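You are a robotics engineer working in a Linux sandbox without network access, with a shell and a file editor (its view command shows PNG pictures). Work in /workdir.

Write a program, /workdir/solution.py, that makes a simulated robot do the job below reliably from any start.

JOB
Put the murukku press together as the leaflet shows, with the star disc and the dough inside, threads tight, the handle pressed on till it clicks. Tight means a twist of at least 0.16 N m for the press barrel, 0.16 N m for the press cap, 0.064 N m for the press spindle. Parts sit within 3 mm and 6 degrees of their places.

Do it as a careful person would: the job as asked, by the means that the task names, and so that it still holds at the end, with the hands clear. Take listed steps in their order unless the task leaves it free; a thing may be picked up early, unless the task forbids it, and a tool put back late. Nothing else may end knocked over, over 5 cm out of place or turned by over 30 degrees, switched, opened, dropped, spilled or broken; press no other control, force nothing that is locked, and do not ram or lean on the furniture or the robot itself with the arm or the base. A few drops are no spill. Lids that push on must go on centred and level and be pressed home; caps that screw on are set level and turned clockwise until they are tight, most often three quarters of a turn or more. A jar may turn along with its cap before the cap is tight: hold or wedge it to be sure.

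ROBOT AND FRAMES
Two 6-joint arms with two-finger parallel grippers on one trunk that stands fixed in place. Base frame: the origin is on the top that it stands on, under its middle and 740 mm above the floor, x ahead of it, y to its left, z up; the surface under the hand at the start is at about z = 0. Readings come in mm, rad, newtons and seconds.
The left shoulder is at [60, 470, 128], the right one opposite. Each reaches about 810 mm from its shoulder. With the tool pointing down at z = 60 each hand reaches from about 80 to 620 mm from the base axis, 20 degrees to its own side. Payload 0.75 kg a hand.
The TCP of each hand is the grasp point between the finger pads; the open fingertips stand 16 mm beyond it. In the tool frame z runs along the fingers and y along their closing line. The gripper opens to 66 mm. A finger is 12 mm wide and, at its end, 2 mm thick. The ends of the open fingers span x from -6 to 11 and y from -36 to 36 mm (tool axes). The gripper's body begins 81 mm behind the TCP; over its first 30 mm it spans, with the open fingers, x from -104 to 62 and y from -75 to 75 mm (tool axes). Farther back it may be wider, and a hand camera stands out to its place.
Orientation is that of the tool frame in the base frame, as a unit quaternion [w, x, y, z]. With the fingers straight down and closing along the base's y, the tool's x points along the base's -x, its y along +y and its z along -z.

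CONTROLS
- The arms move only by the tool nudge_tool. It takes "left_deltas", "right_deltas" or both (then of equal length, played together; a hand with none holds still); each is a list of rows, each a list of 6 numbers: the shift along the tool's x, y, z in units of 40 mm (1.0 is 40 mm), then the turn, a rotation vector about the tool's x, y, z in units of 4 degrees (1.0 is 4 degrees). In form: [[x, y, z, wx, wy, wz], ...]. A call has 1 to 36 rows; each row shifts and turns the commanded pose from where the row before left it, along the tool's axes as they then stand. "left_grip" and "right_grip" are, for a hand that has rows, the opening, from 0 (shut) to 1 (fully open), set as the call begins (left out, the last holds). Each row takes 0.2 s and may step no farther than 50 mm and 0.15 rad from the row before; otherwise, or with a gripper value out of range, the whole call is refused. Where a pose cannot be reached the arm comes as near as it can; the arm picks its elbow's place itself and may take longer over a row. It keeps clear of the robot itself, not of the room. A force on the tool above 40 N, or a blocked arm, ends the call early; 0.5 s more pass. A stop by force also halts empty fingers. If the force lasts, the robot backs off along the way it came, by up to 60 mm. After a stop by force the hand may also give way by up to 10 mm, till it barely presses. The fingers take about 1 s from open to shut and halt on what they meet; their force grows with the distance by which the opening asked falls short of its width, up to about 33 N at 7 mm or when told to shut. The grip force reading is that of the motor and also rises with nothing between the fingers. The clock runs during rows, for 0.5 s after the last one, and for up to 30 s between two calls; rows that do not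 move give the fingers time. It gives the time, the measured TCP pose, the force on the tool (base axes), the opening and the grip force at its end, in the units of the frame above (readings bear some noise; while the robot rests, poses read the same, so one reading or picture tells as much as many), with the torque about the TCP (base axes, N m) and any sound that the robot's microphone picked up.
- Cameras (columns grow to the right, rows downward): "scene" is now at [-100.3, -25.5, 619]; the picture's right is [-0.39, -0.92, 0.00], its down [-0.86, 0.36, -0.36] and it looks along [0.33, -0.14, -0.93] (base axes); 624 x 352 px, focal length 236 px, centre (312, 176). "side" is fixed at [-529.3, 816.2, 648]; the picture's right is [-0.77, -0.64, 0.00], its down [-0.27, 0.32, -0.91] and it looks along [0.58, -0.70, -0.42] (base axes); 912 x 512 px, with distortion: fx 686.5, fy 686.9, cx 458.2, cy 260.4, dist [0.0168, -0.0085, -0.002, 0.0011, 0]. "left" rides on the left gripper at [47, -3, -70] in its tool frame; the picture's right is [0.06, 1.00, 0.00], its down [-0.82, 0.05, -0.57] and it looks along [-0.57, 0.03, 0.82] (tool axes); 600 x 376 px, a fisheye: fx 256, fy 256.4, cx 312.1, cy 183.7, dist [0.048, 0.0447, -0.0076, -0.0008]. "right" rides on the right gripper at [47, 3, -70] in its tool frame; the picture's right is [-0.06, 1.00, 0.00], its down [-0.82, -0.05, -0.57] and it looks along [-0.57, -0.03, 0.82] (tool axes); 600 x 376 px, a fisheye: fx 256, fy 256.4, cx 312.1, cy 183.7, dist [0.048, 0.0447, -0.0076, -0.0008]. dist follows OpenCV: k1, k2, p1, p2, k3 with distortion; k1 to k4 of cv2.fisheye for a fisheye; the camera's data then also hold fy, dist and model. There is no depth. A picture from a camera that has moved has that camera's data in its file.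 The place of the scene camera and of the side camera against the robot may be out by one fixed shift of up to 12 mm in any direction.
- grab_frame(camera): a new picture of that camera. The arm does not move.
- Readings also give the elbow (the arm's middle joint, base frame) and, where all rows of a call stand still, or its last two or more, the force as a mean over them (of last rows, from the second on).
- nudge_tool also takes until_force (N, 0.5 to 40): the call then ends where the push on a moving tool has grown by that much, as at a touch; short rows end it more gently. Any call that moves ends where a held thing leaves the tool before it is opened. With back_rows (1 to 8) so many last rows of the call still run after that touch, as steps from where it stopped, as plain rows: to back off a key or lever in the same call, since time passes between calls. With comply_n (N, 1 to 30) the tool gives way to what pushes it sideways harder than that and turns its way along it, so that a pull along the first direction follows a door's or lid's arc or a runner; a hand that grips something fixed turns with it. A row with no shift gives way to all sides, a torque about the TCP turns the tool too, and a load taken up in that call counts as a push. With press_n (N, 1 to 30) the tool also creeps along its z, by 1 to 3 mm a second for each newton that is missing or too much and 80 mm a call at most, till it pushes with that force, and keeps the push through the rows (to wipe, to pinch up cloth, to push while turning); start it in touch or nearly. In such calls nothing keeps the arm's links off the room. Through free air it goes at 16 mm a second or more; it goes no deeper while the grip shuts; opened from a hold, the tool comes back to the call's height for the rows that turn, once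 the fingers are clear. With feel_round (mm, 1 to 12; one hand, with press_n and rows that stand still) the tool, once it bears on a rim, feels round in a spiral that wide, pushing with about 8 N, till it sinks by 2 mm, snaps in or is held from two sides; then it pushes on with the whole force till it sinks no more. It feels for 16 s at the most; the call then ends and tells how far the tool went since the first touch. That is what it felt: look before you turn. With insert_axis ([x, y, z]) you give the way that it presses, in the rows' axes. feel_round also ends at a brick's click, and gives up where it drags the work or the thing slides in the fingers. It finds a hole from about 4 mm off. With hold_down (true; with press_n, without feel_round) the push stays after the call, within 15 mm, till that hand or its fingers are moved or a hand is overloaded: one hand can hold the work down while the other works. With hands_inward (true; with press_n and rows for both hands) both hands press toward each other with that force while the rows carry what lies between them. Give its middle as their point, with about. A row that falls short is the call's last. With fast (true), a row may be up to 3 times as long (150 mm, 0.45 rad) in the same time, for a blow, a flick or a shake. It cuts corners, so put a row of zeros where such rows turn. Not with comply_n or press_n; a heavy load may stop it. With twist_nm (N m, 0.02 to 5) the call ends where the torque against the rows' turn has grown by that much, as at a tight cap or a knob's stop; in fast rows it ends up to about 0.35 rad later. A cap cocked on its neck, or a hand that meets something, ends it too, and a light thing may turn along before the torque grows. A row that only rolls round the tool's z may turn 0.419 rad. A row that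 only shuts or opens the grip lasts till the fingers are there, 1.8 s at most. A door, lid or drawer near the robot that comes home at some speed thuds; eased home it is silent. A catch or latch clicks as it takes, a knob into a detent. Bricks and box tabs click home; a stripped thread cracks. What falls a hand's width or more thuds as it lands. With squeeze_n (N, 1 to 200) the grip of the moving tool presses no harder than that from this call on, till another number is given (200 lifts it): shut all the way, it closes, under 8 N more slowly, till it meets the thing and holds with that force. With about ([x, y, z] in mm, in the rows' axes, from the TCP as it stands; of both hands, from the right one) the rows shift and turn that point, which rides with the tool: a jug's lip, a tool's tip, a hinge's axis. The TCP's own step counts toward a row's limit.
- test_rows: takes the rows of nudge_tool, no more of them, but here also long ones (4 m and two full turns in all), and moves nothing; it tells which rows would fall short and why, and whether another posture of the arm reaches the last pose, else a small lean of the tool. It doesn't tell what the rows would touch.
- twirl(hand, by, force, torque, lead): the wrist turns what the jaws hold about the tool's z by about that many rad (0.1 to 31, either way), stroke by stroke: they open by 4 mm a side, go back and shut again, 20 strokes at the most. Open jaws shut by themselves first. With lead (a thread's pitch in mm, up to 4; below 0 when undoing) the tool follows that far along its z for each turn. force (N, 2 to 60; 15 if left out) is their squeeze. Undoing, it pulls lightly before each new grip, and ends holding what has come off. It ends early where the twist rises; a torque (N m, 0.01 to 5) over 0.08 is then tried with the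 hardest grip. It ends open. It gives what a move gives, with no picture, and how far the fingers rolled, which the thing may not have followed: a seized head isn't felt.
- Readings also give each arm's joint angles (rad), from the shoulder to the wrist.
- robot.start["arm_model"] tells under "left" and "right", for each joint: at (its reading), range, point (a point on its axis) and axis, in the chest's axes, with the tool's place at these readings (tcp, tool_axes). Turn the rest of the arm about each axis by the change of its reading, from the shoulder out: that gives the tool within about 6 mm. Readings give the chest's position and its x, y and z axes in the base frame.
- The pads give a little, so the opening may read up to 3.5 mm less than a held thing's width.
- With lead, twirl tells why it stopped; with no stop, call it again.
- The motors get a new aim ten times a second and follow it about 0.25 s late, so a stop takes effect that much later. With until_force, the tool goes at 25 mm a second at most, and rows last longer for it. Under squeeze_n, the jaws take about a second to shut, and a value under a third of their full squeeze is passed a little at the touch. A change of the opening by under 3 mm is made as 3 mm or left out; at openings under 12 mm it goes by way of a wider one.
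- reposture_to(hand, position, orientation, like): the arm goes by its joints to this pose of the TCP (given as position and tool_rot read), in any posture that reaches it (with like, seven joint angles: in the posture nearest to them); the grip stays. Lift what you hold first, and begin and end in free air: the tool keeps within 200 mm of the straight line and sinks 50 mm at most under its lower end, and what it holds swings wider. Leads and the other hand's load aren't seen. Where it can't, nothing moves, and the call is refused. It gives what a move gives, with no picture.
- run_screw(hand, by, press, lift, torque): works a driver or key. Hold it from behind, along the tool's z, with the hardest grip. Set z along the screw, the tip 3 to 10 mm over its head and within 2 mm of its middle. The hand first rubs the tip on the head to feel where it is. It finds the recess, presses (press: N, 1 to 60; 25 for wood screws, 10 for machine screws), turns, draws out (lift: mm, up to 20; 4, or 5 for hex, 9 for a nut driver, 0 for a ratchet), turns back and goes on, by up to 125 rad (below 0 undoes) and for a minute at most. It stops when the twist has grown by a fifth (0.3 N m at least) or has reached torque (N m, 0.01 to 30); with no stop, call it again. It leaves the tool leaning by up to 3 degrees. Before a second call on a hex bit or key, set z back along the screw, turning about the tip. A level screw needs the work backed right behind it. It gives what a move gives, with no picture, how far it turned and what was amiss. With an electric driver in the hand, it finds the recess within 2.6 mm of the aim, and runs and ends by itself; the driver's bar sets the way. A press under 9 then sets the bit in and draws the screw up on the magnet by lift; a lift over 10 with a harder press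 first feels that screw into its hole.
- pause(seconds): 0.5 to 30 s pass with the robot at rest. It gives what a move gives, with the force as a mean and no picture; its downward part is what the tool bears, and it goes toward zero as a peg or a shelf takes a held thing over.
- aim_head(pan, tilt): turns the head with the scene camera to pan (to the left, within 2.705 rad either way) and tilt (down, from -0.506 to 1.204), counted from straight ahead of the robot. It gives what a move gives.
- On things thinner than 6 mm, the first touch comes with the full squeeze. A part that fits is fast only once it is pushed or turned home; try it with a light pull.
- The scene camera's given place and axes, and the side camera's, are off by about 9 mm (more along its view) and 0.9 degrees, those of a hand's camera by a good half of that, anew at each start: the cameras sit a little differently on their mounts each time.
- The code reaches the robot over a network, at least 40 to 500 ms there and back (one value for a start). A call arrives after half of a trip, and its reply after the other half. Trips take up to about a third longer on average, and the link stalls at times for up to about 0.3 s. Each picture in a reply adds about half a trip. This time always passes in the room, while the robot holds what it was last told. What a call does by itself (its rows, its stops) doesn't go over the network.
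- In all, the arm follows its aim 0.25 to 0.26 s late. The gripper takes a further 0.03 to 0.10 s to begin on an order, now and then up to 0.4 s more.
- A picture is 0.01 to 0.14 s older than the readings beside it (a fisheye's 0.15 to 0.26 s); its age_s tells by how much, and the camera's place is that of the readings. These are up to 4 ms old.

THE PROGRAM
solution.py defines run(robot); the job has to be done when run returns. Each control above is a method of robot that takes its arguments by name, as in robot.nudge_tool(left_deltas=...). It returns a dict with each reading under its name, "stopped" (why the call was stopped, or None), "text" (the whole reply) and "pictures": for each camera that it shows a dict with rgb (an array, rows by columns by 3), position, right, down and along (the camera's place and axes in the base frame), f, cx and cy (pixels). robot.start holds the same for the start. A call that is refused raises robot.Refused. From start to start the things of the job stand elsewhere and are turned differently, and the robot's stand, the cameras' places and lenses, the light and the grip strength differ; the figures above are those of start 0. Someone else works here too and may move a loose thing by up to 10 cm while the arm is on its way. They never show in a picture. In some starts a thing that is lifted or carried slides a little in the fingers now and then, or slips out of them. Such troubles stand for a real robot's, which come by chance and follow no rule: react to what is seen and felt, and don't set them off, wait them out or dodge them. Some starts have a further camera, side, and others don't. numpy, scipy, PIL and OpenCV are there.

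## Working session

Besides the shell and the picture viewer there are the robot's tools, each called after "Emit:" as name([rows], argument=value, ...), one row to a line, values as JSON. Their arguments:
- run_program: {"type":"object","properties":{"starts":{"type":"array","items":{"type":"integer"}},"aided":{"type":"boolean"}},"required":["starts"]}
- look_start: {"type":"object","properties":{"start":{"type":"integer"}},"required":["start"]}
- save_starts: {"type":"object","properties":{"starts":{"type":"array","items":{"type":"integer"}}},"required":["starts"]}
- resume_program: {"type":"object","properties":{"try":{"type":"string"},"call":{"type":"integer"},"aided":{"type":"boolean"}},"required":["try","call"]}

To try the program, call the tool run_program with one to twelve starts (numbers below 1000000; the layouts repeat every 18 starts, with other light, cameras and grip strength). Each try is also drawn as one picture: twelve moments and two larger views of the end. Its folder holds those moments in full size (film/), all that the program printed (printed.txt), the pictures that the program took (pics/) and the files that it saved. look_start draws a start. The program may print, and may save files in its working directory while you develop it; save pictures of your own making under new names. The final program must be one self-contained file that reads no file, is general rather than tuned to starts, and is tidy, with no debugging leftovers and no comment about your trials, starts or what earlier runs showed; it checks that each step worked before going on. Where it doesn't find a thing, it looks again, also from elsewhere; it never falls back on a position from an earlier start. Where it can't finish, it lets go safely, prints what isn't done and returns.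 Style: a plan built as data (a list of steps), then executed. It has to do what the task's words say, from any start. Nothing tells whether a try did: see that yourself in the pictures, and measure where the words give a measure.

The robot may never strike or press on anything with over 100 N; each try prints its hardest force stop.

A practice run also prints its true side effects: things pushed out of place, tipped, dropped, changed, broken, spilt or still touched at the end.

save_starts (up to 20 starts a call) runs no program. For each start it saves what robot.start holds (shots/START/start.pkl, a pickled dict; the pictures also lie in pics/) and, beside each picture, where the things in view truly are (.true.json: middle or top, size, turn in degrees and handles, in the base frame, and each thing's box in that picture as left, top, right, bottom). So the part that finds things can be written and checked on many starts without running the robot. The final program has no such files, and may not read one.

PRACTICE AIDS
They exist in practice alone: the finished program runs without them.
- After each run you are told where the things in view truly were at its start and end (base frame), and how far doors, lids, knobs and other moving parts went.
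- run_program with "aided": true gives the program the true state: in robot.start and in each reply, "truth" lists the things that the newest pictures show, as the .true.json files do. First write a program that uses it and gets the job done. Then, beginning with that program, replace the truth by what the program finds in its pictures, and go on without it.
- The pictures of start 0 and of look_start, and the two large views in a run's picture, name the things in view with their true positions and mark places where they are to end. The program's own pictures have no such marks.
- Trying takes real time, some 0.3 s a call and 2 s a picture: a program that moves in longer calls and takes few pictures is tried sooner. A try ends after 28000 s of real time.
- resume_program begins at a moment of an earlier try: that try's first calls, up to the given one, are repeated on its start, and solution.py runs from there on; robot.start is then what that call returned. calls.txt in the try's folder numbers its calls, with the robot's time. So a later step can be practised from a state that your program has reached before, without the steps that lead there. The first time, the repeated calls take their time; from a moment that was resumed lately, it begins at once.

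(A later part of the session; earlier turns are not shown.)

```bash
cd /workdir && cat src/60_arm.py
```

```text
# ---------------------------------------------------------------------------------------------
# Motion
# ---------------------------------------------------------------------------------------------

def row(a, b):
    """The nudge_tool row from one commanded pose to the next."""
    step = a.step_to(b)
    return [float(v) for v in np.r_[step[:3] @ a.R / 40, step[3:] @ a.R / (4 * DEG)]]


def eased(length, pace):
    """Shares of a way, row by row, that begin and end gently."""
    count = int(np.ceil(length / pace * np.pi / 2)) + 1
    return (1 - np.cos(np.pi * np.arange(1, count + 1) / count)) / 2


class Arm:
    """Moves one hand to true poses.

    A joint rests off its command by gravity and friction. That lag, after turning up and after
    turning down, is added to the command; what remains is corrected from the readings.
    """

    LAG = np.array([[-5.5, 3, 4, -2, -1.5, -3.5], [5.5, 0, 17, 2, 1.5, 3.5]]) / 1000
    LAG_PER_METRE = np.outer([10, 55], np.eye(6)[1]) / 1000
    STIFFNESS = np.array([43, 265, 227, 10, 37, 10]) * 1000
    LARGE = np.arange(6) < 3

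    def __init__(self, robot, world, side):
        self.robot, self.world, self.side = robot, world, side
        self.hand = world.hands[side]
        self.links = self.hand.links
        self.clockwise = np.sign(self.links.axes[5] @ self.links.tool.R[:, 2])
        self.reply = robot.start
        self.lose_step()

    def lag(self, angles):
        points = self.links.forward(angles)[1]
        return self.LAG + self.LAG_PER_METRE * norm((points[4] - points[1])[:2]) / 1000

    def lose_step(self):
        """The command has been set to the measured pose; the next free moves show it more exactly."""
        self.command = self.links.read - np.clip(0, *self.lag(self.links.read))

    def take_in(self, reply):
        self.reply = reply
        self.world.heard += reply["text"].partition("heard:")[2]
        for hand in self.world.hands.values():
            hand.take_readings(reply)

    def send(self, commands, **options):
        """Play joint commands as rows; tells why they were stopped, if so."""
        poses = [self.links.forward(command)[0] for command in [self.command, *commands]]
        rows, stopped = [row(a, b) for a, b in zip(poses, poses[1:])], None
        while rows and not stopped:
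            self.take_in(self.robot.nudge_tool(**{self.side + "_deltas": rows[:36]}, **options))
            rows, stopped = rows[36:], self.reply["stopped"]
            self.command = commands[len(commands) - len(rows) - 1]
            if stopped:
                self.lose_step()
            elif "out of reach" in self.reply["text"]:
                self.regain_step()
                raise Failed(f"the {self.side} arm fell short")
        if "left the tool" in (stopped or ""):
            self.hand.held_width = np.inf
        if self.hand.lost_hold:
            raise Failed(f"the {self.hand.held.name} slipped out of the {self.side} hand")
        return stopped

    def regain_step(self):
        """Command the arm to where it is."""
        position, orientation, angles = (self.reply[f"{self.side}_{key}"] for key in ("position", "tool_rot", "joint angles"))
        command = self.links.read
        self.take_in(self.robot.reposture_to(hand=self.side, position=position, orientation=orientation, like=angles))
        self.command = command

    def angles_for(self, pose, near=None):
        """The joint readings at which the tool truly has this pose, or None."""
        links = self.links
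        near = links.read if near is None else near
        angles = links.inverse((pose @ self.hand.own.inv()).shifted(-links.shift), near + links.offsets)
        if angles is None:
            return None
        angles = angles - links.offsets
        inside = (angles > links.limits[:, 0] + 0.05) & (angles < links.limits[:, 1] - 0.05)
        return angles if inside.all() and angles[2] > 0.28 else None

    def posture_for(self, pose):
        """As angles_for, but starting afresh from the plain elbow-up posture."""
        dx, dy = (pose.p - 200 * pose.R[:, 2] - self.links.points[0])[:2]
        waist = np.arctan2(dy, dx) * self.links.axes[0, 2]
        guess = np.array([waist, 0.1, 1.5, 0, 1.5, 0])
        guess[5] = (self.links.forward(guess)[0].step_to(pose)[3:] @ self.links.forward(guess)[2][5])
        return self.angles_for(pose, guess)

    def posture_over(self, point, roll=0.0):
        """Joint readings for the fingers straight down at a point, with a given roll of the wrist."""
        dx, dy = (point - self.links.points[0])[:2]
        angles = self.posture_for(hand_at(point, np.arctan2(dy, dx)))
        return None if angles is None else np.r_[angles[:5], roll]

    def pose_at(self, angles):
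        return self.links.forward(angles + self.links.offsets)[0].shifted(self.links.shift) @ self.hand.own

    def drive(self, path, free=True):
        """Go through a list of joint readings. Unless free, something may hold the tool back."""
        links, commands = self.links, [self.command]
        start = turned_at = links.read
        way = np.zeros(6)
        for angles in path:
            turning = abs(angles - turned_at) > 0.0008
            way[turning] = np.sign(angles - turned_at)[turning]
            turned_at = np.where(turning, angles, turned_at)
            up, down = self.lag(angles)
            commands.append(np.where(way > 0, angles - up, np.where(way < 0, angles - down, commands[-1])))
        if free:
            # Left at the verge of sliding, the large joints would creep on.
            commands += [commands[-1]] * 2 + [np.where(self.LARGE, angles - (up + down) / 2, commands[-1])]
        stopped = self.send(commands[1:])
        if stopped or (free and norm(np.array(self.reply[self.side + "_force"])) > 12):
            raise Failed(f"the {self.side} hand met something")
        if free:
            miss = links.read - path[-1]
            trust = np.where((abs(links.read - start) > 0.03) | (abs(miss) > 0.012), 0.85, 0.6)
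            self.command = self.command + miss * trust * (way != 0)

    def press(self, force, rows=3):
        """Bear down where the tool is, with no push to any side."""
        angles = self.links.read
        (up, down), J = self.lag(angles), self.links.rates(angles)[1]
        wrench = np.r_[self.reply[self.side + "_force"], 1000 * np.array(self.reply[self.side + "_torque"])]
        goal = angles - (up + down) / 2
        goal[1:3] = (self.command + wrench @ J / self.STIFFNESS)[1:3]
        goal[1] += (force > 0 and wrench[2] < 2) * (down - up)[1] / 2
        goal -= force * J[2] / self.STIFFNESS
        rows = max(rows, int(norm(goal - self.command) / 0.03))
        self.send([*np.linspace(self.command, goal, rows + 1)[1:], goal, goal])

    def turn(self, angle, pace, sink=0.0, **options):
        """Roll the tool clockwise and lower it by sink on the way."""
        change = np.zeros(6)
        change[1], change[5] = -sink / self.links.rates(self.links.read)[1][2, 1], self.clockwise * angle
        count = int(np.ceil(abs(angle) / pace))
        return self.send(np.linspace(self.command, self.command + change, count + 1)[1:], **options)

    def slide(self, goal, pace=12, free=True):
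        """Go straight to a pose."""
        start = self.hand.pose
        step, path = start.step_to(goal), [self.links.read]
        for share in eased(max(norm(step[:3]), norm(step[3:]) * pace / 0.11), pace):
            path.append(self.angles_for(start.moved(step * share), path[-1]))
            if path[-1] is None:
                raise Failed(f"the {self.side} arm cannot reach {goal.p.round()}")
        self.drive(path[1:], free)

    def settle(self, goal, within=1.0, tip=(0, 0, 0), height=1.5):
        """Bring the tool, or a point that rides with it, to a pose closely. Gives the miss."""
        for attempt in range(9):
            pose = self.hand.pose
            step, lever = pose.step_to(goal), pose.R @ tip
            miss = step[:3] + np.cross(step[3:], lever)
            slack = 1 + attempt / 4
            coarse = (abs(miss[2]) > height * slack or norm(miss[:2]) > 3.5 * slack
                      or norm(step[3:5]) > 1.2 * DEG * slack)
            turned = abs(step[5]) > 1.2 * DEG
            if attempt == 8 or not (coarse or turned or norm(miss[:2]) > within):
                return miss
            # The large joints stick, so the wrist takes over what is too fine for them.
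            J = self.links.rates(self.links.read + self.links.offsets)[1]
            J[:3] += np.cross(J[3:].T, lever).T
            weights = np.array([1, 1, 0.7, 40, 40, 20])
            J, wanted = J * weights[:, None], np.r_[miss, step[3:]] * weights
            turn = np.linalg.solve(J.T @ J + np.eye(6), J.T @ wanted)
            used = abs(turn) > np.array([3, 3, 3, 0, 0, 12]) / 1000
            used &= coarse | ~self.LARGE
            turn[:] = 0
            turn[used] = np.linalg.solve(J[:, used].T @ J[:, used] + np.eye(used.sum()), J[:, used].T @ wanted)
            self.drive([self.links.read + turn * share for share in eased(norm(miss), 6)])

    def reach(self, goal, within=1.0, pace=12, **tolerances):
        self.slide(goal, pace)
        return self.settle(goal, within, **tolerances)

    def grip(self, width, squeeze=200):
        self.send([self.command], **{self.side + "_grip": min(width / 66, 1.0), "squeeze_n": squeeze})
        self.send([self.command] * 2)
        return self.hand.width

    def gaps(self, angles, obstacles, width=None):
        """Distances of hand, forearm and load from the table and from each obstacle."""
        hand, pose = self.hand, self.pose_at(angles)
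        points = pose @ hand_shape(round(hand.width if width is None else width)).surface
        joints = self.links.forward(angles + self.links.offsets)[1] + self.links.shift
        forearm = np.linspace(joints[2], joints[4], 10)[:, None] + 35 * np.vstack([np.eye(3), -np.eye(3)])
        points = np.vstack([points, *forearm])
        if hand.held:
            points = np.vstack([points, pose @ hand.held.own @ hand.held.shape.surface])
        return np.array([points[:, 2].min()] + [shape.gap(at.local(points)) for shape, at in obstacles])

    def choose(self, options, but=(), width=None, roll=None):
        """Of some options, each a list of tool poses, the key of that with most room and least roll."""
        obstacles, costs = self.world.obstacles(self.hand, but), {}
        for key, poses in options.items():
            postures = [self.posture_for(pose) for pose in poses]
            if all(angles is not None for angles in postures):
                gaps = np.min([self.gaps(angles, obstacles, width) for angles in postures], axis=0)
                rolled = postures[0][5]
                if gaps[1:].min() > 1:
                    costs[key] = (np.maximum(25 - gaps, 0) ** 2).sum() / 12 + (
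                        2 * abs(rolled) + abs(rolled - self.links.read[5]) if roll is None else 3 * abs(rolled - roll))
        if not costs:
            raise Failed(f"no room for the {self.side} hand")
        return min(costs, key=costs.get)

    def between(self, a, b):
        """Joint readings row by row from a to b."""
        poses = [self.links.forward(a + (b - a) * share)[0] for share in np.linspace(0, 1, 5)]
        steps = np.array([p.step_to(q) for p, q in zip(poses, poses[1:])])
        length = 4 * max(norm(steps[:, :3]).max() / 32, norm(steps[:, 3:]).max() / 0.125)
        return [a + (b - a) * share for share in eased(length, 1)]

    def travel(self, goal, margin=15):
        """Go to a pose, or to joint readings, by the shortest route that keeps clear of everything."""
        goal = self.posture_for(goal) if isinstance(goal, Pose) else goal
        if goal is None:
            raise Failed(f"the {self.side} arm does not reach so far")
        obstacles, start = self.world.obstacles(self.hand), self.links.read

        def over(angles, rise):
            return angles if rise == 0 else self.angles_for(self.pose_at(angles).raised(rise), angles)

        nodes = {(end, rise): over(angles, rise) for end, angles in (("start", start), ("goal", goal))
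                 for rise in (0, 25, 55, 90, 130, 180)}
        for x, y, z in itertools.product((130, 220), (130, 270), (170, 260)):
            nodes["via", x, y, z] = self.posture_over(np.array([x, SIDE[self.side] * y, z]), (start[5] + goal[5]) / 2)
        places = {key: self.pose_at(angles).p for key, angles in nodes.items() if angles is not None}
        ups, downs, vias = ([key for key in places if key[0] == kind] for kind in ("start", "goal", "via"))
        routes = [list(dict.fromkeys([("start", 0), up, *via, down, ("goal", 0)]))
                  for up in ups for down in downs for via in [()] + [(v,) for v in vias]]
        routes.sort(key=lambda route: sum(norm(places[a] - places[b]) + 30 for a, b in zip(route, route[1:])))
        ends = {key: self.gaps(nodes[key], obstacles).min() for key in (("start", 0), ("goal", 0))}

        @functools.lru_cache(maxsize=None)
        def lack(a, b):
            """How much a leg comes nearer than it should; close to a tight end less is asked."""
            worst = 0.0
            for angles in self.between(nodes[a], nodes[b])[::-1]:
                place = self.pose_at(angles).p
                asked = min([margin] + [gap - 2 + 0.2 * norm(place - places[key]) for key, gap in ends.items()])
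                worst = max(worst, asked - self.gaps(angles, obstacles).min())
                if worst > 0.6 * margin:
                    break
            return worst

        for allowed in (0, 0.3 * margin, 0.6 * margin):
            for route in routes:
                legs = list(zip(route, route[1:]))
                if all(lack(a, b) <= allowed for a, b in legs):
                    return self.drive([angles for a, b in legs for angles in self.between(nodes[a], nodes[b])])
        raise Failed(f"no clear way for the {self.side} hand to {places['goal', 0].round()}")
```

```bash
cd /workdir && sed -n 1,330p src/70_job.py
```

```text
# ---------------------------------------------------------------------------------------------
# Skills
# ---------------------------------------------------------------------------------------------

class Part(typing.NamedTuple):
    """How a part is handled. Heights in the press are those of its underside over the table."""

    side: str           # the hand that fetches it, if it can
    grasp: float        # height of the TCP over its underside
    width: float
    squeeze: float
    lift: float         # straight up, to get it off where it stands
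    support: str        # what it goes into or onto
    entry: float        # height at which it meets the support
    inside: float       # height below which it has surely gone in
    rest: float         # height at which it is let go, or begins to turn
    home: float         # height at the end
    turns: float = 0    # of its thread, till it is tight
    twist: float = 0    # N m that it is tightened with


PARTS = {
    "ring": Part("right", 19, 60, 200, 15, "", 0, 0, 0, 0),
    "disc": Part("left", 10, 49, 15, 18, "ring", 23, 23, 23, 4),
    "barrel": Part("left", 95, 50, 200, 15, "ring", 15, 13, 11, 7, 2, 0.25),
    "dough": Part("left", 72, 36, 4, 20, "barrel", 112, 108, 59, 7),
    "piston": Part("right", 36, 14, 25, 15, "barrel", 112, 108, 81, 77),
    "cap": Part("right", 18, 58, 200, 15, "barrel", 112, 109, 106, 102, 2, 0.25),
    "spindle": Part("right", 86, 22, 200, 40, "cap", 128, 123.3, 121, 109, 3, 0.11),
    "handle": Part("right", 24, 17, 200, 28, "spindle", 210, 205, 199, 197),
}
YAWS = np.arange(-180, 180, 15) * DEG
WOUND = 2.9     # the wrist rolls this far to either side
BACK = Pose((-25, 0, 0))    # from there the hand's camera sees past what the fingers hold


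def withdrawn(pose, distance):
    return (pose @ Pose((0, 0, -distance))).raised(0.3 * distance)


def wedges():
    """Poses of the shut left fingers 1.5 mm before a wing, in the ring's axes, and their gaps to SWEEP."""
    fingers, face = Shape(0, hand_shape(0).solids[:6]), lattice(np.linspace(36, 62, 8), [-4], [2, 8, 14, 20])
    for yaw, lean, roll in itertools.product((135, 150, 165, 180, 195), (44, 48), (-90, 90)):
        R = hand_at((0, 0, 0), yaw * DEG, lean * DEG).R @ rot(roll * DEG * EZ)
        pose = Pose((50, -4, 8) - R @ (3, 0, 16), R)
        while fingers.distance(pose.local(face)).min() < 1.5:
            pose = pose.shifted(-0.5 * EY)
        gap = SWEEP.gap(pose.raised(-107) @ hand_shape(0).surface)
        if gap > 4:
            yield pose, gap
            yield upright((0, 0, 0), np.pi) @ pose, gap


# The room that a hand needs to roll all the way round, with z up from its TCP.
SWEEP = Shape(0, [Tube(0, norm(np.maximum(abs(box.low), abs(box.high))[:2]), -box.high[2], -box.low[2])
                  for box in hand_shape(62).solids])
WEDGES = list(wedges())


class Job:
    """The skills that the plan calls on. Each can be called again after it has failed."""

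    def __init__(self, robot):
        self.robot, self.world = robot, World(robot.start)
        self.arms = {side: Arm(robot, self.world, side) for side in SIDE}
        self.left, self.right, self.ring = self.arms["left"], self.arms["right"], self.world["ring"]
        self.wedged = None      # the left tool's pose in the ring's axes, while it holds the ring
        self.turned = {}        # how far each part that sits on its thread has been turned
        self.origins = {}       # where each part was taken from

    @property
    def press(self):
        return self.world.group(self.ring)

    def in_press(self, thing):
        return self.ring.pose.inv() @ thing.pose

    # Looking

    def look(self, camera, data=None):
        """Take a picture into the belief; gives the things that it confirms."""
        picture = self.world.develop(camera, data or self.robot.grab_frame(camera=camera)["pictures"][camera])
        self.world.take_stock(picture)
        return self.world.update(picture)

    def watch(self, arm, thing):
        """Look with a hand's camera; the thing has to be about where it was thought to be."""
        before, thing.missed = thing.pose.p, False
        seen = self.look(arm.side)
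        if thing.missed or norm(thing.pose.p - before) > 20:
            raise Failed(f"the {thing.name} is not where it was")
        return thing in seen

    def survey(self):
        """Find the things, and learn the arms' errors from a few views of them."""
        self.look("scene", self.robot.start["pictures"]["scene"])
        for arm in self.arms.values():
            self.park(arm)
            self.look(arm.side)
        self.look("scene")
        for arm in (self.right, self.left):
            self.make_way(arm)
            self.go_near(arm, [(170, 130, 190)], (100, 120, 140))
            self.look(arm.side)

    def find(self, thing):
        """Look for a thing, from more and more places, until it is seen."""
        views = [("scene", None), ("left", None), ("right", None), ("scene", "parked")] + [
            (side, place) for place in ((170, 130, 190), (90, 230, 230), (250, 280, 230), (150, 20, 230))
            for side in sorted(SIDE, key=lambda side: side != PARTS[thing.name].side)]
        for camera, place in views:
            if thing.base and not thing.missed:
                return
            with contextlib.suppress(Failed):
                if place == "parked":
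                    for arm in self.arms.values():
                        self.park(arm)
                elif place:
                    self.make_way(self.arms[camera])
                    self.go_near(self.arms[camera], [place], (100, 130, 160))
                picture = self.world.develop(camera, self.robot.grab_frame(camera=camera)["pictures"][camera])
                self.world.take_stock(picture)
                if thing not in self.world.update(picture) and thing.base and place:
                    self.world.seek_again(thing, picture, 400)
        if thing.base is None or thing.missed:
            raise Failed(f"the {thing.name} is nowhere to be seen")

    # Getting about

    def go_near(self, arm, places, yaws):
        """Go to one of some places, which are given for the left hand and mirrored for the right one."""
        sign = SIDE[arm.side]
        poses = [hand_at((x, sign * y, z), -sign * yaw * DEG) for x, y, z in places for yaw in yaws]
        if min(norm(pose.p - arm.hand.pose.p) for pose in poses) > 25:
            arm.travel(arm.choose({pose: [pose] for pose in poses}))

    def park(self, arm):
        if arm is self.left:
            self.unwedge()
        self.go_near(arm, [(150, 270, 230), (200, 330, 230)], (70, 100))

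    def make_way(self, arm):
        """Free an arm for other work; the other one parks, unless it holds the ring."""
        if arm is self.left:
            self.unwedge()
            self.park(self.right)
        elif not self.wedged:
            self.park(self.left)

    def back_off(self, arm):
        """Rise until the hand and its load are in free air."""
        for _ in range(5):
            if arm.gaps(arm.links.read, self.world.obstacles(arm.hand)).min() > 15:
                break
            arm.slide(arm.hand.pose.raised(20), free=False)

    # Fetching and putting down

    def fetch(self, thing):
        """Take a part up, unless it is held already. Gives the arm that holds it."""
        for arm in self.arms.values():
            if arm.hand.held is thing:
                return arm
        self.look("scene")
        self.find(thing)
        part, opening = PARTS[thing.name], min(PARTS[thing.name].width + 26, 66)

        def goal(rise, yaw):
            return hand_at(thing.pose @ ((part.grasp + rise) * EZ), yaw + thing.pose.yaw * bool(thing.shape.period))

        arms = [arm for arm in self.arms.values() if arm.posture_over(goal(55, 0).p) is not None]
        if not arms:
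            raise Failed(f"the {thing.name} is out of reach")
        arm = min(arms, key=lambda arm: arm.side != part.side)
        self.make_way(arm)
        yaws = (0, np.pi) if thing.shape.period else YAWS
        yaw = arm.choose({yaw: [goal(0, yaw), goal(45, yaw)] for yaw in yaws}, [thing], opening)
        arm.grip(opening)
        high = goal(max(45, 150 - goal(0, yaw).p[2]), yaw)
        if high.p[2] > goal(70, yaw).p[2] and arm.posture_for(high) is not None:
            arm.travel(high)
            self.watch(arm, thing)
        arm.travel(goal(45, yaw))
        thing.loosen(spread(4, 0, 0, 3 * bool(thing.shape.period)))
        seen = self.watch(arm, thing)
        arm.reach(goal(22, yaw), 1.5, height=3)
        thing.loosen(spread(1, 0))
        if not (self.watch(arm, thing) or seen):
            raise Failed(f"the {thing.name} cannot be made out")
        arm.reach(goal(0, yaw), pace=8)
        thing.loosen(spread(1, 0))
        self.watch(arm, thing)
        arm.settle(goal(0, yaw))
        self.origins[thing] = thing.pose
        self.take_hold(arm, thing, opening)
        arm.slide(arm.hand.pose.raised(part.lift), 8)
        self.look(arm.side)
        return arm

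    def take_hold(self, arm, thing, opening=66):
        part, hand = PARTS[thing.name], arm.hand
        if abs(arm.grip(0, part.squeeze) - part.width + 1) > 4:
            arm.grip(opening)
            raise Failed(f"the fingers missed the {thing.name}")
        thing.attach(hand)
        thing.loosen(spread(1, 0.5, 0.7, 2 * bool(thing.shape.period)), about=thing.own.inv().p)
        hand.held, hand.held_width, thing.as_found = thing, hand.width, False

    def let_go(self, arm, opening=None):
        thing, arm.hand.held = arm.hand.held, None
        arm.grip(opening or PARTS[thing.name].width + 8)
        return thing

    def put_down(self, arm, place):
        """Stand what the hand holds at a place outside the press."""
        thing = arm.hand.held
        lift = PARTS[thing.name].lift

        def goal(rise, yaw):
            return upright(place.p + rise * EZ, place.yaw + yaw) @ thing.own.inv()

        under = [other for other in self.world.known() if other.shape.distance(other.pose.local(place.p[None])) < 17]
        yaws = (0, np.pi) if thing.shape.period else YAWS
        yaw = arm.choose({yaw: [goal(0, yaw), goal(lift, yaw)] for yaw in yaws}, under)
        arm.travel(goal(lift, yaw))
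        self.look(arm.side)
        arm.reach(goal(lift - 8, yaw), tip=thing.own.p)
        arm.slide(goal(0, yaw), 4, free=False)
        arm.press(2)
        arm.press(0)
        pose = thing.pose
        self.let_go(arm)
        thing.put(upright((*pose.p[:2], place.p[2]), pose.yaw), spread(5, 0.3, 0.2, 4 * bool(thing.shape.period)))
        thing.as_found = True
        arm.slide(arm.hand.pose.raised(30), 8)
        self.watch(arm, thing)

    # Finding room for the work

    def suits(self, place, room):
        """Whether both hands can do their work on a press at a place, with some room to spare."""
        for arm, height in ((self.left, 206), (self.right, 256)):
            beyond = place.p + 1.6 * room * unit((place.p - arm.links.points[0]) * (1, 1, 0))
            if arm.posture_over(beyond + height * EZ) is None:
                return False
        around = self.world.standing(self.press + [self.world["barrel"]])
        swept = np.vstack([place.raised(height) @ SWEEP.surface for height in (103, 225)])
        return (all(shape.gap(at.local(swept)) > room for shape, at in around)
                and self.wedge_pose(place, room) is not None)

    def make_room(self):
        """Leave the ring where it is if it can be worked on there, else move it no more than needed."""
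        ring = self.ring
        self.find(ring)
        if ring.parent is self.world.belief and self.suits(ring.pose, 9):
            return
        now, around = ring.pose, self.world.standing([ring])
        steps = sorted(lattice(*[np.arange(-150, 151, 10)] * 2, [0, -15, 15, -30, 30]), key=norm)
        for room, (dx, dy, turn) in itertools.product((15, 8), steps):
            place = upright((now.p[0] + dx, now.p[1] + dy, 0), now.yaw + turn * DEG)
            points = place @ np.vstack([ring.shape.surface, circle(45, 5), circle(55, 40)])
            if all(shape.gap(at.local(points)) > 10 for shape, at in around) and self.suits(place, room):
                return self.put_down(self.fetch(ring), place)
        raise Failed("no place for the ring that both hands reach")

    # Putting parts into the press

    def bring(self, arm, thing):
        """Hold a part just over its place. Gives the tool's pose for any height of the part."""
        part, ring = PARTS[thing.name], self.ring
        support = self.world[part.support]
        self.look("scene")
        self.find(ring)

        def goal(height, yaw):
            place = (*support.top[:2], ring.pose.p[2] + height)
            return upright(place, yaw + ring.pose.yaw * bool(thing.shape.period)) @ thing.own.inv()

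        yaws = (0, np.pi) if thing.shape.period else YAWS
        yaw = arm.choose({yaw: [goal(part.rest, yaw), goal(part.entry + 22, yaw) @ BACK, goal(part.entry + 14, yaw)]
                          for yaw in yaws},
                         self.press, roll=-WOUND * arm.clockwise if part.turns and arm is self.right else None)
        arm.travel(goal(part.entry + 22, yaw) @ BACK)
        ring.loosen(spread(2, 0, 0, 2))
        self.watch(arm, support)
        arm.reach(goal(part.entry + 12, yaw), 1.3, tip=thing.own.p, height=2.5)
        self.look(arm.side)
        arm.reach(goal(part.entry + 3, yaw), pace=5, tip=thing.own.p)
        self.look(arm.side)
        arm.settle(goal(part.entry + 3, yaw), tip=thing.own.p)
        return lambda height: goal(height, yaw)

    def expect_in_press(self, thing, height, play):
        yaw = self.in_press(thing).yaw
        thing.put(upright(height * EZ, yaw), spread(play, play, play, 2 * bool(thing.shape.period)), self.ring)
        self.ring.loosen(spread(2, 0, 0, 2))

    def check_depth(self, arm, thing):
        self.ring.loosen(spread(1.5, 0, 0, 1))
        self.look(arm.side)
        if self.in_press(thing).p[2] > PARTS[thing.name].inside or thing.pose.tilt > 4 * DEG:
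            raise Failed(f"the {thing.name} did not go in")

    def inspect(self, thing):
        """Look from above whether a part that has been let go sits in its place."""
        part = PARTS[thing.name]
        arm = min(self.arms.values(), key=lambda arm: norm(arm.hand.pose.p - thing.top - 60 * EZ))
        height = max(part.entry + 45, part.home + thing.shape.height + 22)
        first = arm.hand.pose.yaw
        for yaws in (first + np.array([0, -0.5, 0.5]), first + np.array([2, -2, 1.3, -1.3])):
            poses = [hand_at(self.ring.pose @ (height * EZ), yaw) @ BACK for yaw in yaws]
            arm.travel(arm.choose({pose: [pose] for pose in poses}, roll=arm.links.read[5]))
            if thing in self.look(arm.side):
                place = self.in_press(thing)
                if abs(place.p[2] - part.home) < 3 and place.tilt < 6 * DEG:
                    return
        raise Failed(f"the {thing.name} does not sit in its place")

    def put_in(self, name):
        """Lower a loose part into the press as far as the fingers allow, and let it go."""
        part, thing = PARTS[name], self.world[name]
        if thing.parent is not self.ring:
            arm = self.fetch(thing)
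            goal = self.bring(arm, thing)
            if part.rest < part.entry:
                arm.slide(goal(part.entry - 10), 4, free=False)
                self.check_depth(arm, thing)
            arm.slide(goal(part.rest), 6, free=False)
            arm.press(0)
```

```bash
cd /workdir && sed -n 331,600p src/70_job.py; cat dev/hook.py dev/lib.py dev/sub.py sheet.py
```

```text
            self.let_go(arm)
            self.expect_in_press(thing, part.home, 2.5)
            arm.slide(arm.hand.pose.raised(part.entry - part.rest + 25))
        self.inspect(thing)
        thing.enclosed = True

    def set_on(self, name):
        """Set a part level on its thread or peg. The right hand keeps hold of it."""
        part, thing = PARTS[name], self.world[name]
        if thing not in self.turned:
            arm = self.fetch(thing)
            goal = self.bring(arm, thing)
            self.world.heard = ""
            arm.slide(goal(part.rest), 4, free=False)
            arm.press(4)
            arm.press(4)
            self.check_depth(arm, thing)
            self.turned[thing] = 0.0
            if arm is self.left:
                self.leave(arm)

    def leave(self, arm):
        """Let go of a part that sits on its thread or peg, and rise clear of it."""
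        arm.press(0)
        thing = self.let_go(arm, 66)
        part = PARTS[thing.name]
        share = min(self.turned[thing] / (2 * np.pi * part.turns), 1) if part.turns else 1
        self.expect_in_press(thing, part.rest + share * (part.home - part.rest), 0.3)
        arm.slide(arm.hand.pose.raised(thing.shape.height + 20 - part.grasp), 8)

    # Screwing

    def wedge_pose(self, place, least=2):
        """Where, in the ring's axes, the shut left fingers best keep a wing from turning clockwise."""
        arm, rated = self.left, {}
        obstacles = self.world.standing(self.press + [self.world["barrel"]])
        for pose, gap in WEDGES:
            points = np.vstack([withdrawn(place @ pose, back) @ hand_shape(0).surface for back in (0, 40)])
            room = min(shape.gap(at.local(points)) for shape, at in obstacles)
            angles = arm.posture_for(place @ pose) if room > least else None
            if angles is not None and arm.posture_for(withdrawn(place @ pose, 40)) is not None:
                rated[pose] = min(room / 2, gap) - 20 * max(0.6 - angles[4], 0)
        return max(rated, key=rated.get, default=None)

    def wedge(self):
        """Have the left fingers stand before a wing of the ring."""
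        arm, ring = self.left, self.ring
        off = norm((ring.pose @ self.wedged).p - arm.hand.pose.p) if self.wedged else np.inf
        if off > 15:
            self.unwedge()
            pose = self.wedge_pose(ring.pose)
            if pose is None:
                raise Failed("no room to hold the ring's wing")
            arm.grip(0, 10)
            arm.travel(withdrawn(ring.pose @ pose, 40))
            self.watch(arm, ring)
            self.wedged = pose
            arm.reach(withdrawn(ring.pose @ pose, 15), 1.5, height=2)
            self.watch(arm, ring)
        if off > 5:
            arm.reach(ring.pose @ self.wedged, 1.5, pace=6)

    def unwedge(self):
        if self.wedged:
            self.wedged, pose = None, self.left.hand.pose
            aside = 8 * unit(np.cross(pose.p - self.ring.pose.p, EZ))
            self.left.slide(withdrawn(pose, 40).shifted(aside), free=False)

    def grip_in_press(self, thing, roll):
        """Take a centred grip from above on a round part in the press, at a given roll of the wrist."""
        arm, grasp = self.right, PARTS[thing.name].grasp
        if arm.hand.width < 64:
            arm.grip(66)
        arm.travel(arm.posture_over(thing.top + 20 * EZ, roll))
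        self.watch(arm, thing)
        yaw = arm.hand.pose.yaw
        arm.settle(hand_at(thing.top + 20 * EZ, yaw), 1.5, height=3)
        arm.reach(hand_at(thing.pose @ (grasp * EZ), yaw), 1.3, pace=6)
        self.take_hold(arm, thing)

    def stroke(self, thing):
        """Turn the held part as far as the wrist goes. Tells if the full twist was met."""
        arm, part = self.right, PARTS[thing.name]
        needed, stopped = 2 * np.pi * part.turns, True
        resisted = False
        while (room := WOUND - arm.links.read[5] * arm.clockwise) > 0.1:
            if stopped:
                arm.press(4)
            start, loose = arm.links.read[5], needed - 0.7 - self.turned[thing]
            slow = resisted or loose < 0.15
            angle = min(room, 1.25 if slow else loose)
            stopped = arm.turn(angle, 0.035 if slow else 0.15, (part.rest - part.home) * angle / needed,
                               twist_nm=part.twist if slow else part.twist / 2)
            self.turned[thing] += (arm.links.read[5] - start) * arm.clockwise
            if stopped and "torque" not in stopped:
                raise Failed("the right hand met something")
            if stopped and slow:
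                return True
            resisted = bool(stopped)
        return False

    def tighten(self, name):
        """Turn a part down its thread, stroke by stroke, while the left hand holds the ring."""
        arm, part, thing = self.right, PARTS[name], self.world[name]
        needed = 2 * np.pi * part.turns
        self.set_on(name)
        while self.turned[thing] < needed + 2.5 * np.pi:
            if self.wedged:
                self.look("left")
            self.wedge()
            if arm.hand.held is None:
                self.grip_in_press(thing, -WOUND * arm.clockwise)
            tight = self.stroke(thing)
            if tight and self.turned[thing] < needed - 0.7:
                break
            self.leave(arm)
            if tight:
                return
        self.take_off(thing)
        raise Failed(f"the {name} did not take its thread")

    def take_off(self, thing):
        """Undo a part that jams or spins idly, and lift it off its thread."""
        arm, part = self.right, PARTS[thing.name]
        left = min(self.turned[thing], 2 * np.pi * part.turns) + 0.5
        while left > 0.1:
            if arm.hand.held:
                self.leave(arm)
            self.grip_in_press(thing, WOUND * arm.clockwise)
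            angle = min(left, 2 * WOUND)
            arm.turn(-angle, 0.15, (part.home - part.rest) * angle / (2 * np.pi * part.turns))
            left -= angle
            self.turned[thing] = max(left - 0.5, 0)
        del self.turned[thing]
        arm.slide(arm.hand.pose.raised(part.entry - part.rest + 12), 4, free=False)

    # The handle

    def push(self, forces):
        """Bear down harder and harder. Tells if something was heard to snap home."""
        for force in forces:
            if "snap" not in self.world.heard:
                self.right.press(force)
        return "snap" in self.world.heard

    def press_home(self, name):
        """Press the handle on, in line with the ring's wings, till it clicks."""
        arm, thing = self.right, self.world[name]
        self.set_on(name)
        if arm.hand.held:
            for _ in range(3):
                self.look("left")
                skew = wrap(self.in_press(thing).yaw, np.pi)
                if abs(skew) > 2 * DEG and "snap" not in self.world.heard:
                    arm.turn(skew, 0.02)
                    self.look("right")
                else:
                    break
            self.push((7, 10, 13))
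            self.leave(arm)
        if "snap" not in self.world.heard:
            # The bar would slide through the grip, so the shut fingertips do the rest.
            def goal(rise, yaw):
                return hand_at(thing.top + (16 + rise) * EZ, thing.pose.yaw + yaw) @ Pose((-3.8, 0, 0))

            yaw = arm.choose({yaw: [goal(12, yaw)] for yaw in (np.pi / 2, -np.pi / 2)}, self.press, 0)
            arm.slide(Pose(goal(12, yaw).p, arm.hand.pose.R))
            arm.travel(goal(12, yaw))
            self.watch(arm, thing)
            arm.grip(0)
            arm.reach(goal(4, yaw), pace=5)
            arm.slide(goal(-1, yaw), 3, free=False)
            snapped = self.push((5, 10, 15, 19, 23, 27, 31, 35))
            arm.press(0)
            arm.slide(arm.hand.pose.raised(15), 6)
            arm.grip(66)
            if not snapped:
                raise Failed(f"the {name} did not click")
        thing.loosen(spread(0.5, 1.5, 1, 3))
        self.inspect(thing)

    # Ending, and getting over trouble

    def withdraw(self):
        for arm in (self.right, self.left):
            self.park(arm)

    def note_drop(self, arm):
        """A part that slipped out over its place may be in it; otherwise it has to be found."""
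        thing, arm.hand.held = arm.hand.held, None
        part, pose = PARTS[thing.name], thing.pose
        if part.support and norm(self.in_press(thing).p[:2]) < 5:
            self.expect_in_press(thing, part.rest if part.turns else part.home, 1.5)
            if part.turns or thing.name == "handle":
                self.turned.setdefault(thing, 0.0)
        else:
            thing.put(upright((*pose.p[:2], 0), pose.yaw), spread(3, 0.3, 0.2, 3 * bool(thing.shape.period)))
            thing.as_found = thing.missed = True

    def recover(self):
        """Get both hands into free air, and see how things stand."""
        for arm in self.arms.values():
            if arm.hand.lost_hold:
                self.note_drop(arm)
            elif arm.hand.held in self.turned:
                self.leave(arm)
        self.unwedge()
        for arm in self.arms.values():
            self.back_off(arm)
        self.look("scene")

    def give_up(self):
        """Put back whatever is still held, and take the hands away."""
        for arm in self.arms.values():
            with contextlib.suppress(Failed, self.robot.Refused):
                if arm.hand.held:
                    self.put_down(arm, self.origins[arm.hand.held])
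                self.park(arm)


# ---------------------------------------------------------------------------------------------
# The plan
# ---------------------------------------------------------------------------------------------

PLAN = [
    ("find the parts", Job.survey),
    ("stand the ring where both hands reach it", Job.make_room),
    ("lay the star disc into the ring", Job.put_in, "disc"),
    ("set the barrel into the ring", Job.set_on, "barrel"),
    ("tighten the barrel", Job.tighten, "barrel"),
    ("put the dough into the barrel", Job.put_in, "dough"),
    ("put the piston onto the dough", Job.put_in, "piston"),
    ("set the cap onto the barrel", Job.set_on, "cap"),
    ("tighten the cap", Job.tighten, "cap"),
    ("set the spindle into the cap", Job.set_on, "spindle"),
    ("tighten the spindle", Job.tighten, "spindle"),
    ("set the handle onto the spindle", Job.set_on, "handle"),
    ("press the handle on till it clicks", Job.press_home, "handle"),
    ("take the hands away", Job.withdraw),
]
ATTEMPTS = 6


def carry_out(job, title, skill, *arguments):
    """Do one step of the plan, trying again after trouble. Tells if it was done."""
    for _ in range(ATTEMPTS):
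        try:
            skill(job, *arguments)
            return True
        except (Failed, job.robot.Refused) as trouble:
            print(f"{title}: {trouble}")
            with contextlib.suppress(Failed, job.robot.Refused):
                job.recover()
    return False


def run(robot):
    job = Job(robot)
    for number, step in enumerate(PLAN):
        if not carry_out(job, *step):
            job.give_up()
            print("Not done:", "; ".join(title for title, *_ in PLAN[number:]))
            return
    print("The press is assembled.")
import io as _io, os as _os, pickle as _pk, time as _time, traceback as _tb, builtins as _bi
_TN={'press foot ring':'ring','star disc':'disc','roll of dough':'dough','press piston':'piston','press barrel':'barrel','press cap':'cap','press spindle':'spindle','press handle':'handle','steel saucer':'saucer','spindle holder':'spindle holder','disc holder':'disc holder'}
np.set_printoptions(precision=1,suppress=True,linewidth=200)
class _P(_pk.Pickler):
    def persistent_id(s,o):
        if isinstance(o,type) and globals().get(o.__name__) is o: return ('c',o.__name__)
        if isinstance(o,Shape): return ('s',next((k for k,v in SHAPES.items() if v is o),None))
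        if isinstance(o,Sight): return ('s',None)
        if isinstance(o,Recorder): return ('r',0)
class _U(_pk.Unpickler):
    def persistent_load(s,i): return globals()[i[1]] if i[0]=='c' else SHAPES.get(i[1]) if i[0]=='s' else s.robot
def dump(o,f):
    with open(f,'wb') as h: _P(h).dump(o)
def load(f,robot=None):
    u=_U(open(f,'rb')); u.robot=robot; return u.load()
class Recorder:
    def __init__(s,robot): s.real=robot; s.start=robot.start; s.Refused=robot.Refused; s.n=0; s.t=0; s.truth={}; s.log=open('calls.log','w'); s.note(robot.start); s.calls=[]
    def note(s,r):
        T=r.get('truth') or []
        for t in (T['things'] if isinstance(T,dict) else T):
            if t['name'] in _TN: s.truth[_TN[t['name']]]=(s.n,t)
    def __getattr__(s,name):
        def f(**k):
            try: r=getattr(s.real,name)(**k)
            except s.Refused as e: s.log.write(f'REFUSED {name} {e}\n'); raise
            s.n+=1; s.note(r); a={kk:(len(v) if 'deltas' in kk else np.round(v,2).tolist() if isinstance(v,(list,float)) else v) for kk,v in k.items()}
            h=k.get('hand') or ('left' if 'left_deltas' in k else 'right'); s.t=r.get('time_s') or s.t
            keep={kk:v for kk,v in r.items() if kk not in('pictures','text','truth')}; s.calls.append((s.n,name,k,keep))
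            known=('time_s','chest','head pan','left_','right_','left joints','right joints')
            extra=' | '.join(l for l in r['text'].split('\n') if l and not l.startswith(known)) if name!='grab_frame' else ''
            if name!='grab_frame':
                s.log.write(f"{s.n} {name[:5]} {str(a).replace('_deltas','').replace(chr(39),'')} t={r.get('time_s')} "+' '.join(f"{kk[0]}={r.get(h+'_'+kk)}".replace(', ',',') for kk in ('position','force','torque','width','gripper_force') if h+'_'+kk in r)+f" {extra}\n"); s.log.flush()
            return r
        return f
REC=None
_SIGHTS={}; _MATCH={}
_ee=Sight.edge_evidence
def _ee2(self,reach): _SIGHTS[self.thing.name]=self; return _ee(self,reach)
Sight.edge_evidence=_ee2
_se=Sight.search
def _se2(self,c):
    r=_se(self,c); _MATCH.setdefault(self.thing.name,[]).append((r[1],self.coverage)); return r
Sight.search=_se2
def _short(n): return n[:4]+'H'*('holder' in n)
_update=World.update
def _logged_update(self,picture):
    if REC is None: return _update(self,picture)
    _os.makedirs('looks',exist_ok=True); name=f'looks/{REC.n:03d}_{picture.camera}'
    maps,picture.maps=picture.maps,{}
    t,c=picture.tones,picture.colour; picture.tones=picture.colour=None
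    dump((self,picture,None),name+'.pkl'); picture.maps,picture.tones,picture.colour=maps,t,c
    _SIGHTS.clear(); _MATCH.clear(); was={t:t.own for t in self.known()}
    cam=self.camera(picture); before=cam.pose; found=_update(self,picture); d=before.step_to(cam.pose)
    im=cv2.resize((255*(picture.rgb[...,::-1]/255.)**.8).astype(np.uint8),None,fx=2,fy=2,interpolation=cv2.INTER_CUBIC)
    o=[]
    for t in found:
        s=_SIGHTS[t.name]
        for u in picture.project((cam.pose.inv()@t.pose)@s.X): cv2.circle(im,tuple(int(v) for v in np.round(u*2+.5)),1,(0,255,0),-1)
        n,T=REC.truth.get(t.name,(-1,None)); e=''
        if n==REC.n and 'holder' not in t.name and t.name!='saucer': e='['+','.join(f'{v:.1f}' for v in t.pose@(T['size'][2]/2*EZ)-T['centre'])+']'
        mv=was[t].step_to(t.own); big=norm(mv[:3])>4 or norm(mv[3:])>3*DEG
        o.append(f"{_short(t.name)}:{s.fitting:.2f}{e}"+(f"MOVED{mv[:3].round().astype(int).tolist()}{(mv[3:]/DEG).round().astype(int).tolist()}".replace(' ','') if big else ''))
    cv2.imwrite(name+'.jpg',im)
    miss=[f"{_short(n)}(m{m[-1][0]:.2f},c{m[-1][1]:.1f}{',f%.2f'%_SIGHTS[n].fitting if n in _SIGHTS else ''}){'!'*self[n].missed}" for n,m in _MATCH.items() if n in self.things and self[n] not in found]
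    REC.log.write(f"   LOOK {name[6:]} d={norm(d[:3]):.1f}/{norm(d[3:])/DEG:.1f} {' '.join(o)}{' MISS '+' '.join(miss) if miss else ''}\n"); REC.log.flush()
    return found
World.update=_logged_update
def note(*a):
    REC.log.write(f'>>> @{REC.n} '+' '.join(map(str,a))+'\n'); REC.log.flush()
def say(*a):
    _bi.print(f'@{REC.n}',*a); note(*a)
print=say
def ty(*names): return ' '.join(f"{n[:4]}@{REC.truth[n][0]} {[int(v) for v in REC.truth[n][1]['centre'][:2]]} yaw{REC.truth[n][1]['yaw']:.0f} z{REC.truth[n][1]['foot_top_z'][0]:.0f} t{REC.truth[n][1]['tilt']}" for n in names if n in REC.truth)
def _traced(name):
    f=getattr(Job,name)
    def g(self,*a,**k):
        r=f(self,*a,**k); W=self.world
        t=next((W[x] if isinstance(x,str) else x for x in a if isinstance(x,(str,Thing))),None)
        e=f"{t.name} est{self.in_press(t).p} t{t.pose.tilt/DEG:.1f} y{self.in_press(t).yaw/DEG:.0f} turned={self.turned.get(t,0):.2f}" if t else ''
        note(name,e,'|',ty(*dict.fromkeys([t.name if t else 'ring','ring']))); return r
    setattr(Job,name,g)
for _n in ('make_room','fetch','bring','inspect','set_on','grip_in_press','stroke','tighten','press_home','take_off'):
    _traced(_n)
_carry_out=carry_out
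def carry_out(job,title,*a):
    dump((job,[s[0] for s in PLAN].index(title)),f'state_{REC.n}.pkl'); note('STEP',title,f't={REC.t} cpu={_time.process_time():.0f}')
    return _carry_out(job,title,*a)
_run=run
RESUME=None
def run(robot):
    global REC
    REC=robot=Recorder(robot)
    try:
        if RESUME:
            job,first=load(RESUME,robot); REC.n=int(RESUME.split('_')[-1][:-4])
            for step in PLAN[first:]:
                if not carry_out(job,*step): job.give_up(); say('GAVE UP'); break
        else: _run(robot)
        note('END',f't={REC.t} cpu={_time.process_time():.0f}')
    except Exception:
        say(_tb.format_exc()[-700:])
    finally:
        _pk.dump(REC.calls,open('calls.pkl','wb'))
import glob,sys,pickle,json,time
for _f in sorted(glob.glob('/workdir/src/*.py')): exec(compile(open(_f).read(),_f,'exec'))
np.set_printoptions(precision=2,suppress=True,linewidth=170)
TN={'press foot ring':'ring','star disc':'disc','roll of dough':'dough','press piston':'piston','press barrel':'barrel','press cap':'cap','press spindle':'spindle','press handle':'handle','steel saucer':'saucer','spindle holder':'spindle holder','disc holder':'disc holder','murukku press leaflet':'leaflet'}
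def truth(T):
    o={}
    for t in T:
        if t['name'] in TN:
            n=TN[t['name']]; p=np.array([*t['centre'][:2],t['foot_top_z'][0]]); y=t['yaw']*DEG
            if n=='leaflet': y+=np.pi/2; p=p-82*heading(y)
            o[n]=upright(p,y)
    return o
def start_truth(st):
    return truth([t for f in glob.glob(f'/workdir/shots/{st}/pics/*.true.json') for t in json.load(open(f))['things']])
def draw(W,pic,sights=None,scale=2,patches=False):
    im=cv2.resize((255*(pic.rgb[...,::-1]/255.)**.75).astype(np.uint8),None,fx=scale,fy=scale,interpolation=cv2.INTER_CUBIC)
    for s in (W.sights if sights is None else sights):
        v=s.camera.pose.inv()@s.thing.pose
        for u in pic.project(v@s.X): cv2.circle(im,tuple(np.round((u+.5)*scale-.5).astype(int)),1,(0,255,0),-1)
        if patches:
            for k,(m,p) in enumerate(s.patches):
                for u in pic.project(v@p): cv2.circle(im,tuple(np.round((u+.5)*scale-.5).astype(int)),1,[(0,0,255),(255,0,255),(255,255,0),(0,255,255)][k%4],-1)
    return im
_h=open('/workdir/dev/hook.py').read(); exec(_h[:_h.index('REC=None')])
def look(run,n):
    """world before the fit, the picture, and the truth of that call"""
    d=glob.glob(f'/workdir/runs/{run}*')[0]; W,pic,things=load(glob.glob(f'{d}/looks/{int(n):03d}_*.pkl')[0])
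    p=Picture.__new__(Picture); p.__dict__.update(pic.__dict__)
    im=p.rgb.astype(np.float32); r,g,b=np.moveaxis(cv2.GaussianBlur(im,(0,0),0.7),2,0)
    p.tones=np.dstack([(r+g+b)/3,r-b,g-(r+b)/2]); p.colour=np.dstack([np.log((r+4)/(g+4)),np.log((b+4)/(g+4)),np.log(g+4)])-p.table_colour
    return W,p
def looks(run):
    d=glob.glob(f'/workdir/runs/{run}*')[0]; return sorted((int(f.split('/')[-1].split('_')[0]),f.split('_')[-1][:-4]) for f in glob.glob(d+'/looks/*.pkl'))
def polar(W,pic,pose,z,r0,r1,ppm=20):
    """plane z of a thing, unwrapped; the angle begins at the side away from the camera"""
    cam=W.camera(pic).pose; e=pose.local(cam.p); a=np.arctan2(e[1],e[0])+np.pi+np.linspace(0,2*np.pi,720)
    r=np.arange(r0,r1,1/ppm)[:,None]; X=np.stack([r*np.cos(a),r*np.sin(a),0*r*a+z],-1)
    im=pic.sample(pic.rgb[...,::-1].copy(),pic.project(cam.local(pose@X)),cv2.INTER_CUBIC).copy()
    for k in range(int(np.ceil(r0)),int(r1)+1):
        y=int((k-r0)*ppm); im[y:y+1,::12]=(0,255,0); cv2.putText(im,str(k),(2,y+4),0,.35,(0,255,255),1)
    return im
def sub(f,*pairs):
    s=open('/workdir/'+f).read()
    for a,b in pairs:
        assert a in s,(f,a)
        s=s.replace(a,b)
    open('/workdir/'+f,'w').write(s)
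def cut(f,a,b,new):
    s=open('/workdir/'+f).read(); i=s.index(a); j=s.index(b,i) if b else len(s)
    open('/workdir/'+f,'w').write(s[:i]+new+s[j:])
#!/usr/bin/env python3
"""sheet.py run n1 n2 ... [-c cols] [-s scale] [-r]: montage of look overlays (or raw pictures) into v/a.png"""
import sys,glob,cv2,numpy as np
a=sys.argv[1:]; cols,sc,raw=3,.5,False
for f in('-c','-s'):
    if f in a:
        i=a.index(f); v=float(a[i+1]); del a[i:i+2]
        if f=='-c': cols=int(v)
        else: sc=v
run=glob.glob(f'/workdir/runs/{a[0]}*')[0]; ims=[]
for n in a[1:]:
    n,_,box=n.partition('@'); f=glob.glob(f'{run}/looks/{int(n):03d}_*.jpg')[0]; im=cv2.imread(f)[:752,:1200]
    im=cv2.copyMakeBorder(im,0,752-im.shape[0],0,0,cv2.BORDER_CONSTANT)
    if box: x0,y0,x1,y1=[2*int(v) for v in box.split(',')]; im=im[y0:y1,x0:x1]
    im=cv2.resize(im,None,fx=sc,fy=sc,interpolation=cv2.INTER_AREA if sc<1 else cv2.INTER_CUBIC); cv2.putText(im,f.split('/')[-1][:-4],(4,14),0,.5,(0,255,255),1); ims.append(im)
h,w=max(i.shape[0] for i in ims),max(i.shape[1] for i in ims)
ims=[cv2.copyMakeBorder(i,0,h-i.shape[0],0,w-i.shape[1],cv2.BORDER_CONSTANT) for i in ims]
ims+=[ims[0]*0]*(-len(ims)%cols)
cv2.imwrite('/workdir/v/a.png',np.vstack([np.hstack(ims[k:k+cols]) for k in range(0,len(ims),cols)]))
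```

```bash
cd /workdir && ls runs | tail -8; grep -n "LOOK\|>>>" runs/023_start0*/calls.log | tail -22 | cut -c1-260; ./sheet.py 023_start0 75@180,60,480,300 77@180,60,480,300 -c 2 -s 1.3
```

```text
019_start1
020_start1
021_start1
021_start2
022_start1
023_start0
023_start13
023_start2
90:   LOOK 080_left d=0.1/0.0 disc:0.88[0.8,1.9,4.7] ring:1.00[0.6,1.2,0.2] discH:1.00
92:   LOOK 082_left d=0.3/0.2 disc:0.84[0.8,2.0,4.9] spinH:1.00 ring:0.95[0.6,1.2,0.2] hand:0.96[0.7,0.3,-0.3]
93:>>> @82 lay the star disc into the ring: the disc does not sit in its place
94:   LOOK 083_scene d=0.3/0.0 discH:1.00 cap:0.68[-0.9,-0.7,-0.2] spinH:0.93 pist:0.91[0.0,-0.0,-0.7] spin:0.91[0.6,0.1,-0.6] hand:0.89[0.7,0.3,-0.3] ring:0.75[0.7,1.2,0.2] sauc:1.00 MISS disc(m1.55,c1.0,f0.11)
96:   LOOK 085_left d=0.1/0.0 disc:0.81[0.9,1.8,4.9] spinH:0.99 ring:0.95[0.8,1.2,0.2] hand:0.94[0.7,0.2,-0.3]
98:   LOOK 087_left d=0.2/0.1 disc:0.87[0.8,1.9,5.0] ring:0.99[0.6,1.2,0.3] discH:1.00
99:>>> @87 lay the star disc into the ring: the disc does not sit in its place
100:   LOOK 088_scene d=0.2/0.0 discH:1.00 cap:0.68[-0.9,-0.7,-0.2] spinH:0.95 pist:0.91[-0.0,-0.0,-0.7] spin:0.88[0.5,0.2,-0.6] barr:0.57[0.3,2.4,-0.7] ring:0.90[0.7,1.1,0.3] hand:0.88[0.7,0.3,-0.4] sauc:1.00 MISS disc(m1.58,c0.7,f0.05)
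102:   LOOK 090_left d=0.2/0.1 disc:0.86[0.8,1.8,5.1] ring:1.00[0.6,1.1,0.3] discH:1.00
104:   LOOK 092_left d=0.3/0.1 disc:0.80[0.8,1.8,5.1] spinH:1.00 ring:0.96[0.6,1.1,0.3] hand:0.92[0.7,0.3,-0.4]
105:>>> @92 lay the star disc into the ring: the disc does not sit in its place
106:   LOOK 093_scene d=0.2/0.0 discH:1.00 cap:0.68[-1.0,-0.7,-0.2] spinH:0.95 pist:0.91[-0.0,-0.1,-0.7] spin:0.88[0.5,0.2,-0.6] hand:0.89[0.7,0.2,-0.4] ring:0.71[0.7,1.1,0.3] sauc:1.00 MISS disc(m1.49,c1.0,f0.14)
108:   LOOK 095_left d=0.0/0.0 disc:0.71[0.9,1.8,5.2] spinH:1.00 ring:0.96[0.7,1.1,0.3] hand:0.91[0.7,0.2,-0.4]
110:   LOOK 097_left d=0.3/0.1 disc:0.90[0.8,1.8,5.2] ring:1.00[0.6,1.1,0.3] discH:0.98
111:>>> @97 lay the star disc into the ring: the disc does not sit in its place
112:   LOOK 098_scene d=0.2/0.0 discH:1.00 cap:0.68[-1.0,-0.7,-0.2] spinH:0.95 pist:0.92[-0.1,-0.0,-0.7] spin:0.84[0.4,0.2,-0.6] barr:0.65[0.3,2.5,-0.7] ring:0.90[0.6,1.1,0.3] hand:0.88[0.7,0.2,-0.4] sauc:1.00 MISS disc(m1.54,c0.7,f0.04)
114:   LOOK 100_left d=0.2/0.1 disc:0.90[0.8,1.8,5.3] ring:1.00[0.6,1.1,0.3] discH:0.98
116:   LOOK 102_left d=0.4/0.1 disc:0.85[0.8,1.8,5.3] spinH:1.00 ring:0.96[0.6,1.1,0.3] hand:0.92[0.7,0.3,-0.4]
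117:>>> @102 lay the star disc into the ring: the disc does not sit in its place
118:   LOOK 103_scene d=0.2/0.0 discH:1.00 cap:0.68[-1.0,-0.7,-0.2] spinH:0.95 pist:0.91[-0.1,-0.0,-0.7] spin:0.87[0.4,0.2,-0.6] hand:0.90[0.7,0.2,-0.4] ring:0.76[0.7,1.1,0.3] sauc:1.00 MISS disc(m1.47,c1.0,f0.13)
120:>>> @104 Not done: lay the star disc into the ring; set the barrel into the ring; tighten the barrel; put the dough into the barrel; put the piston onto the dough; set the cap onto the barrel; tighten the cap; set the spindle into the cap; tighten the spin
121:>>> @104 END t=182.7 cpu=27
```

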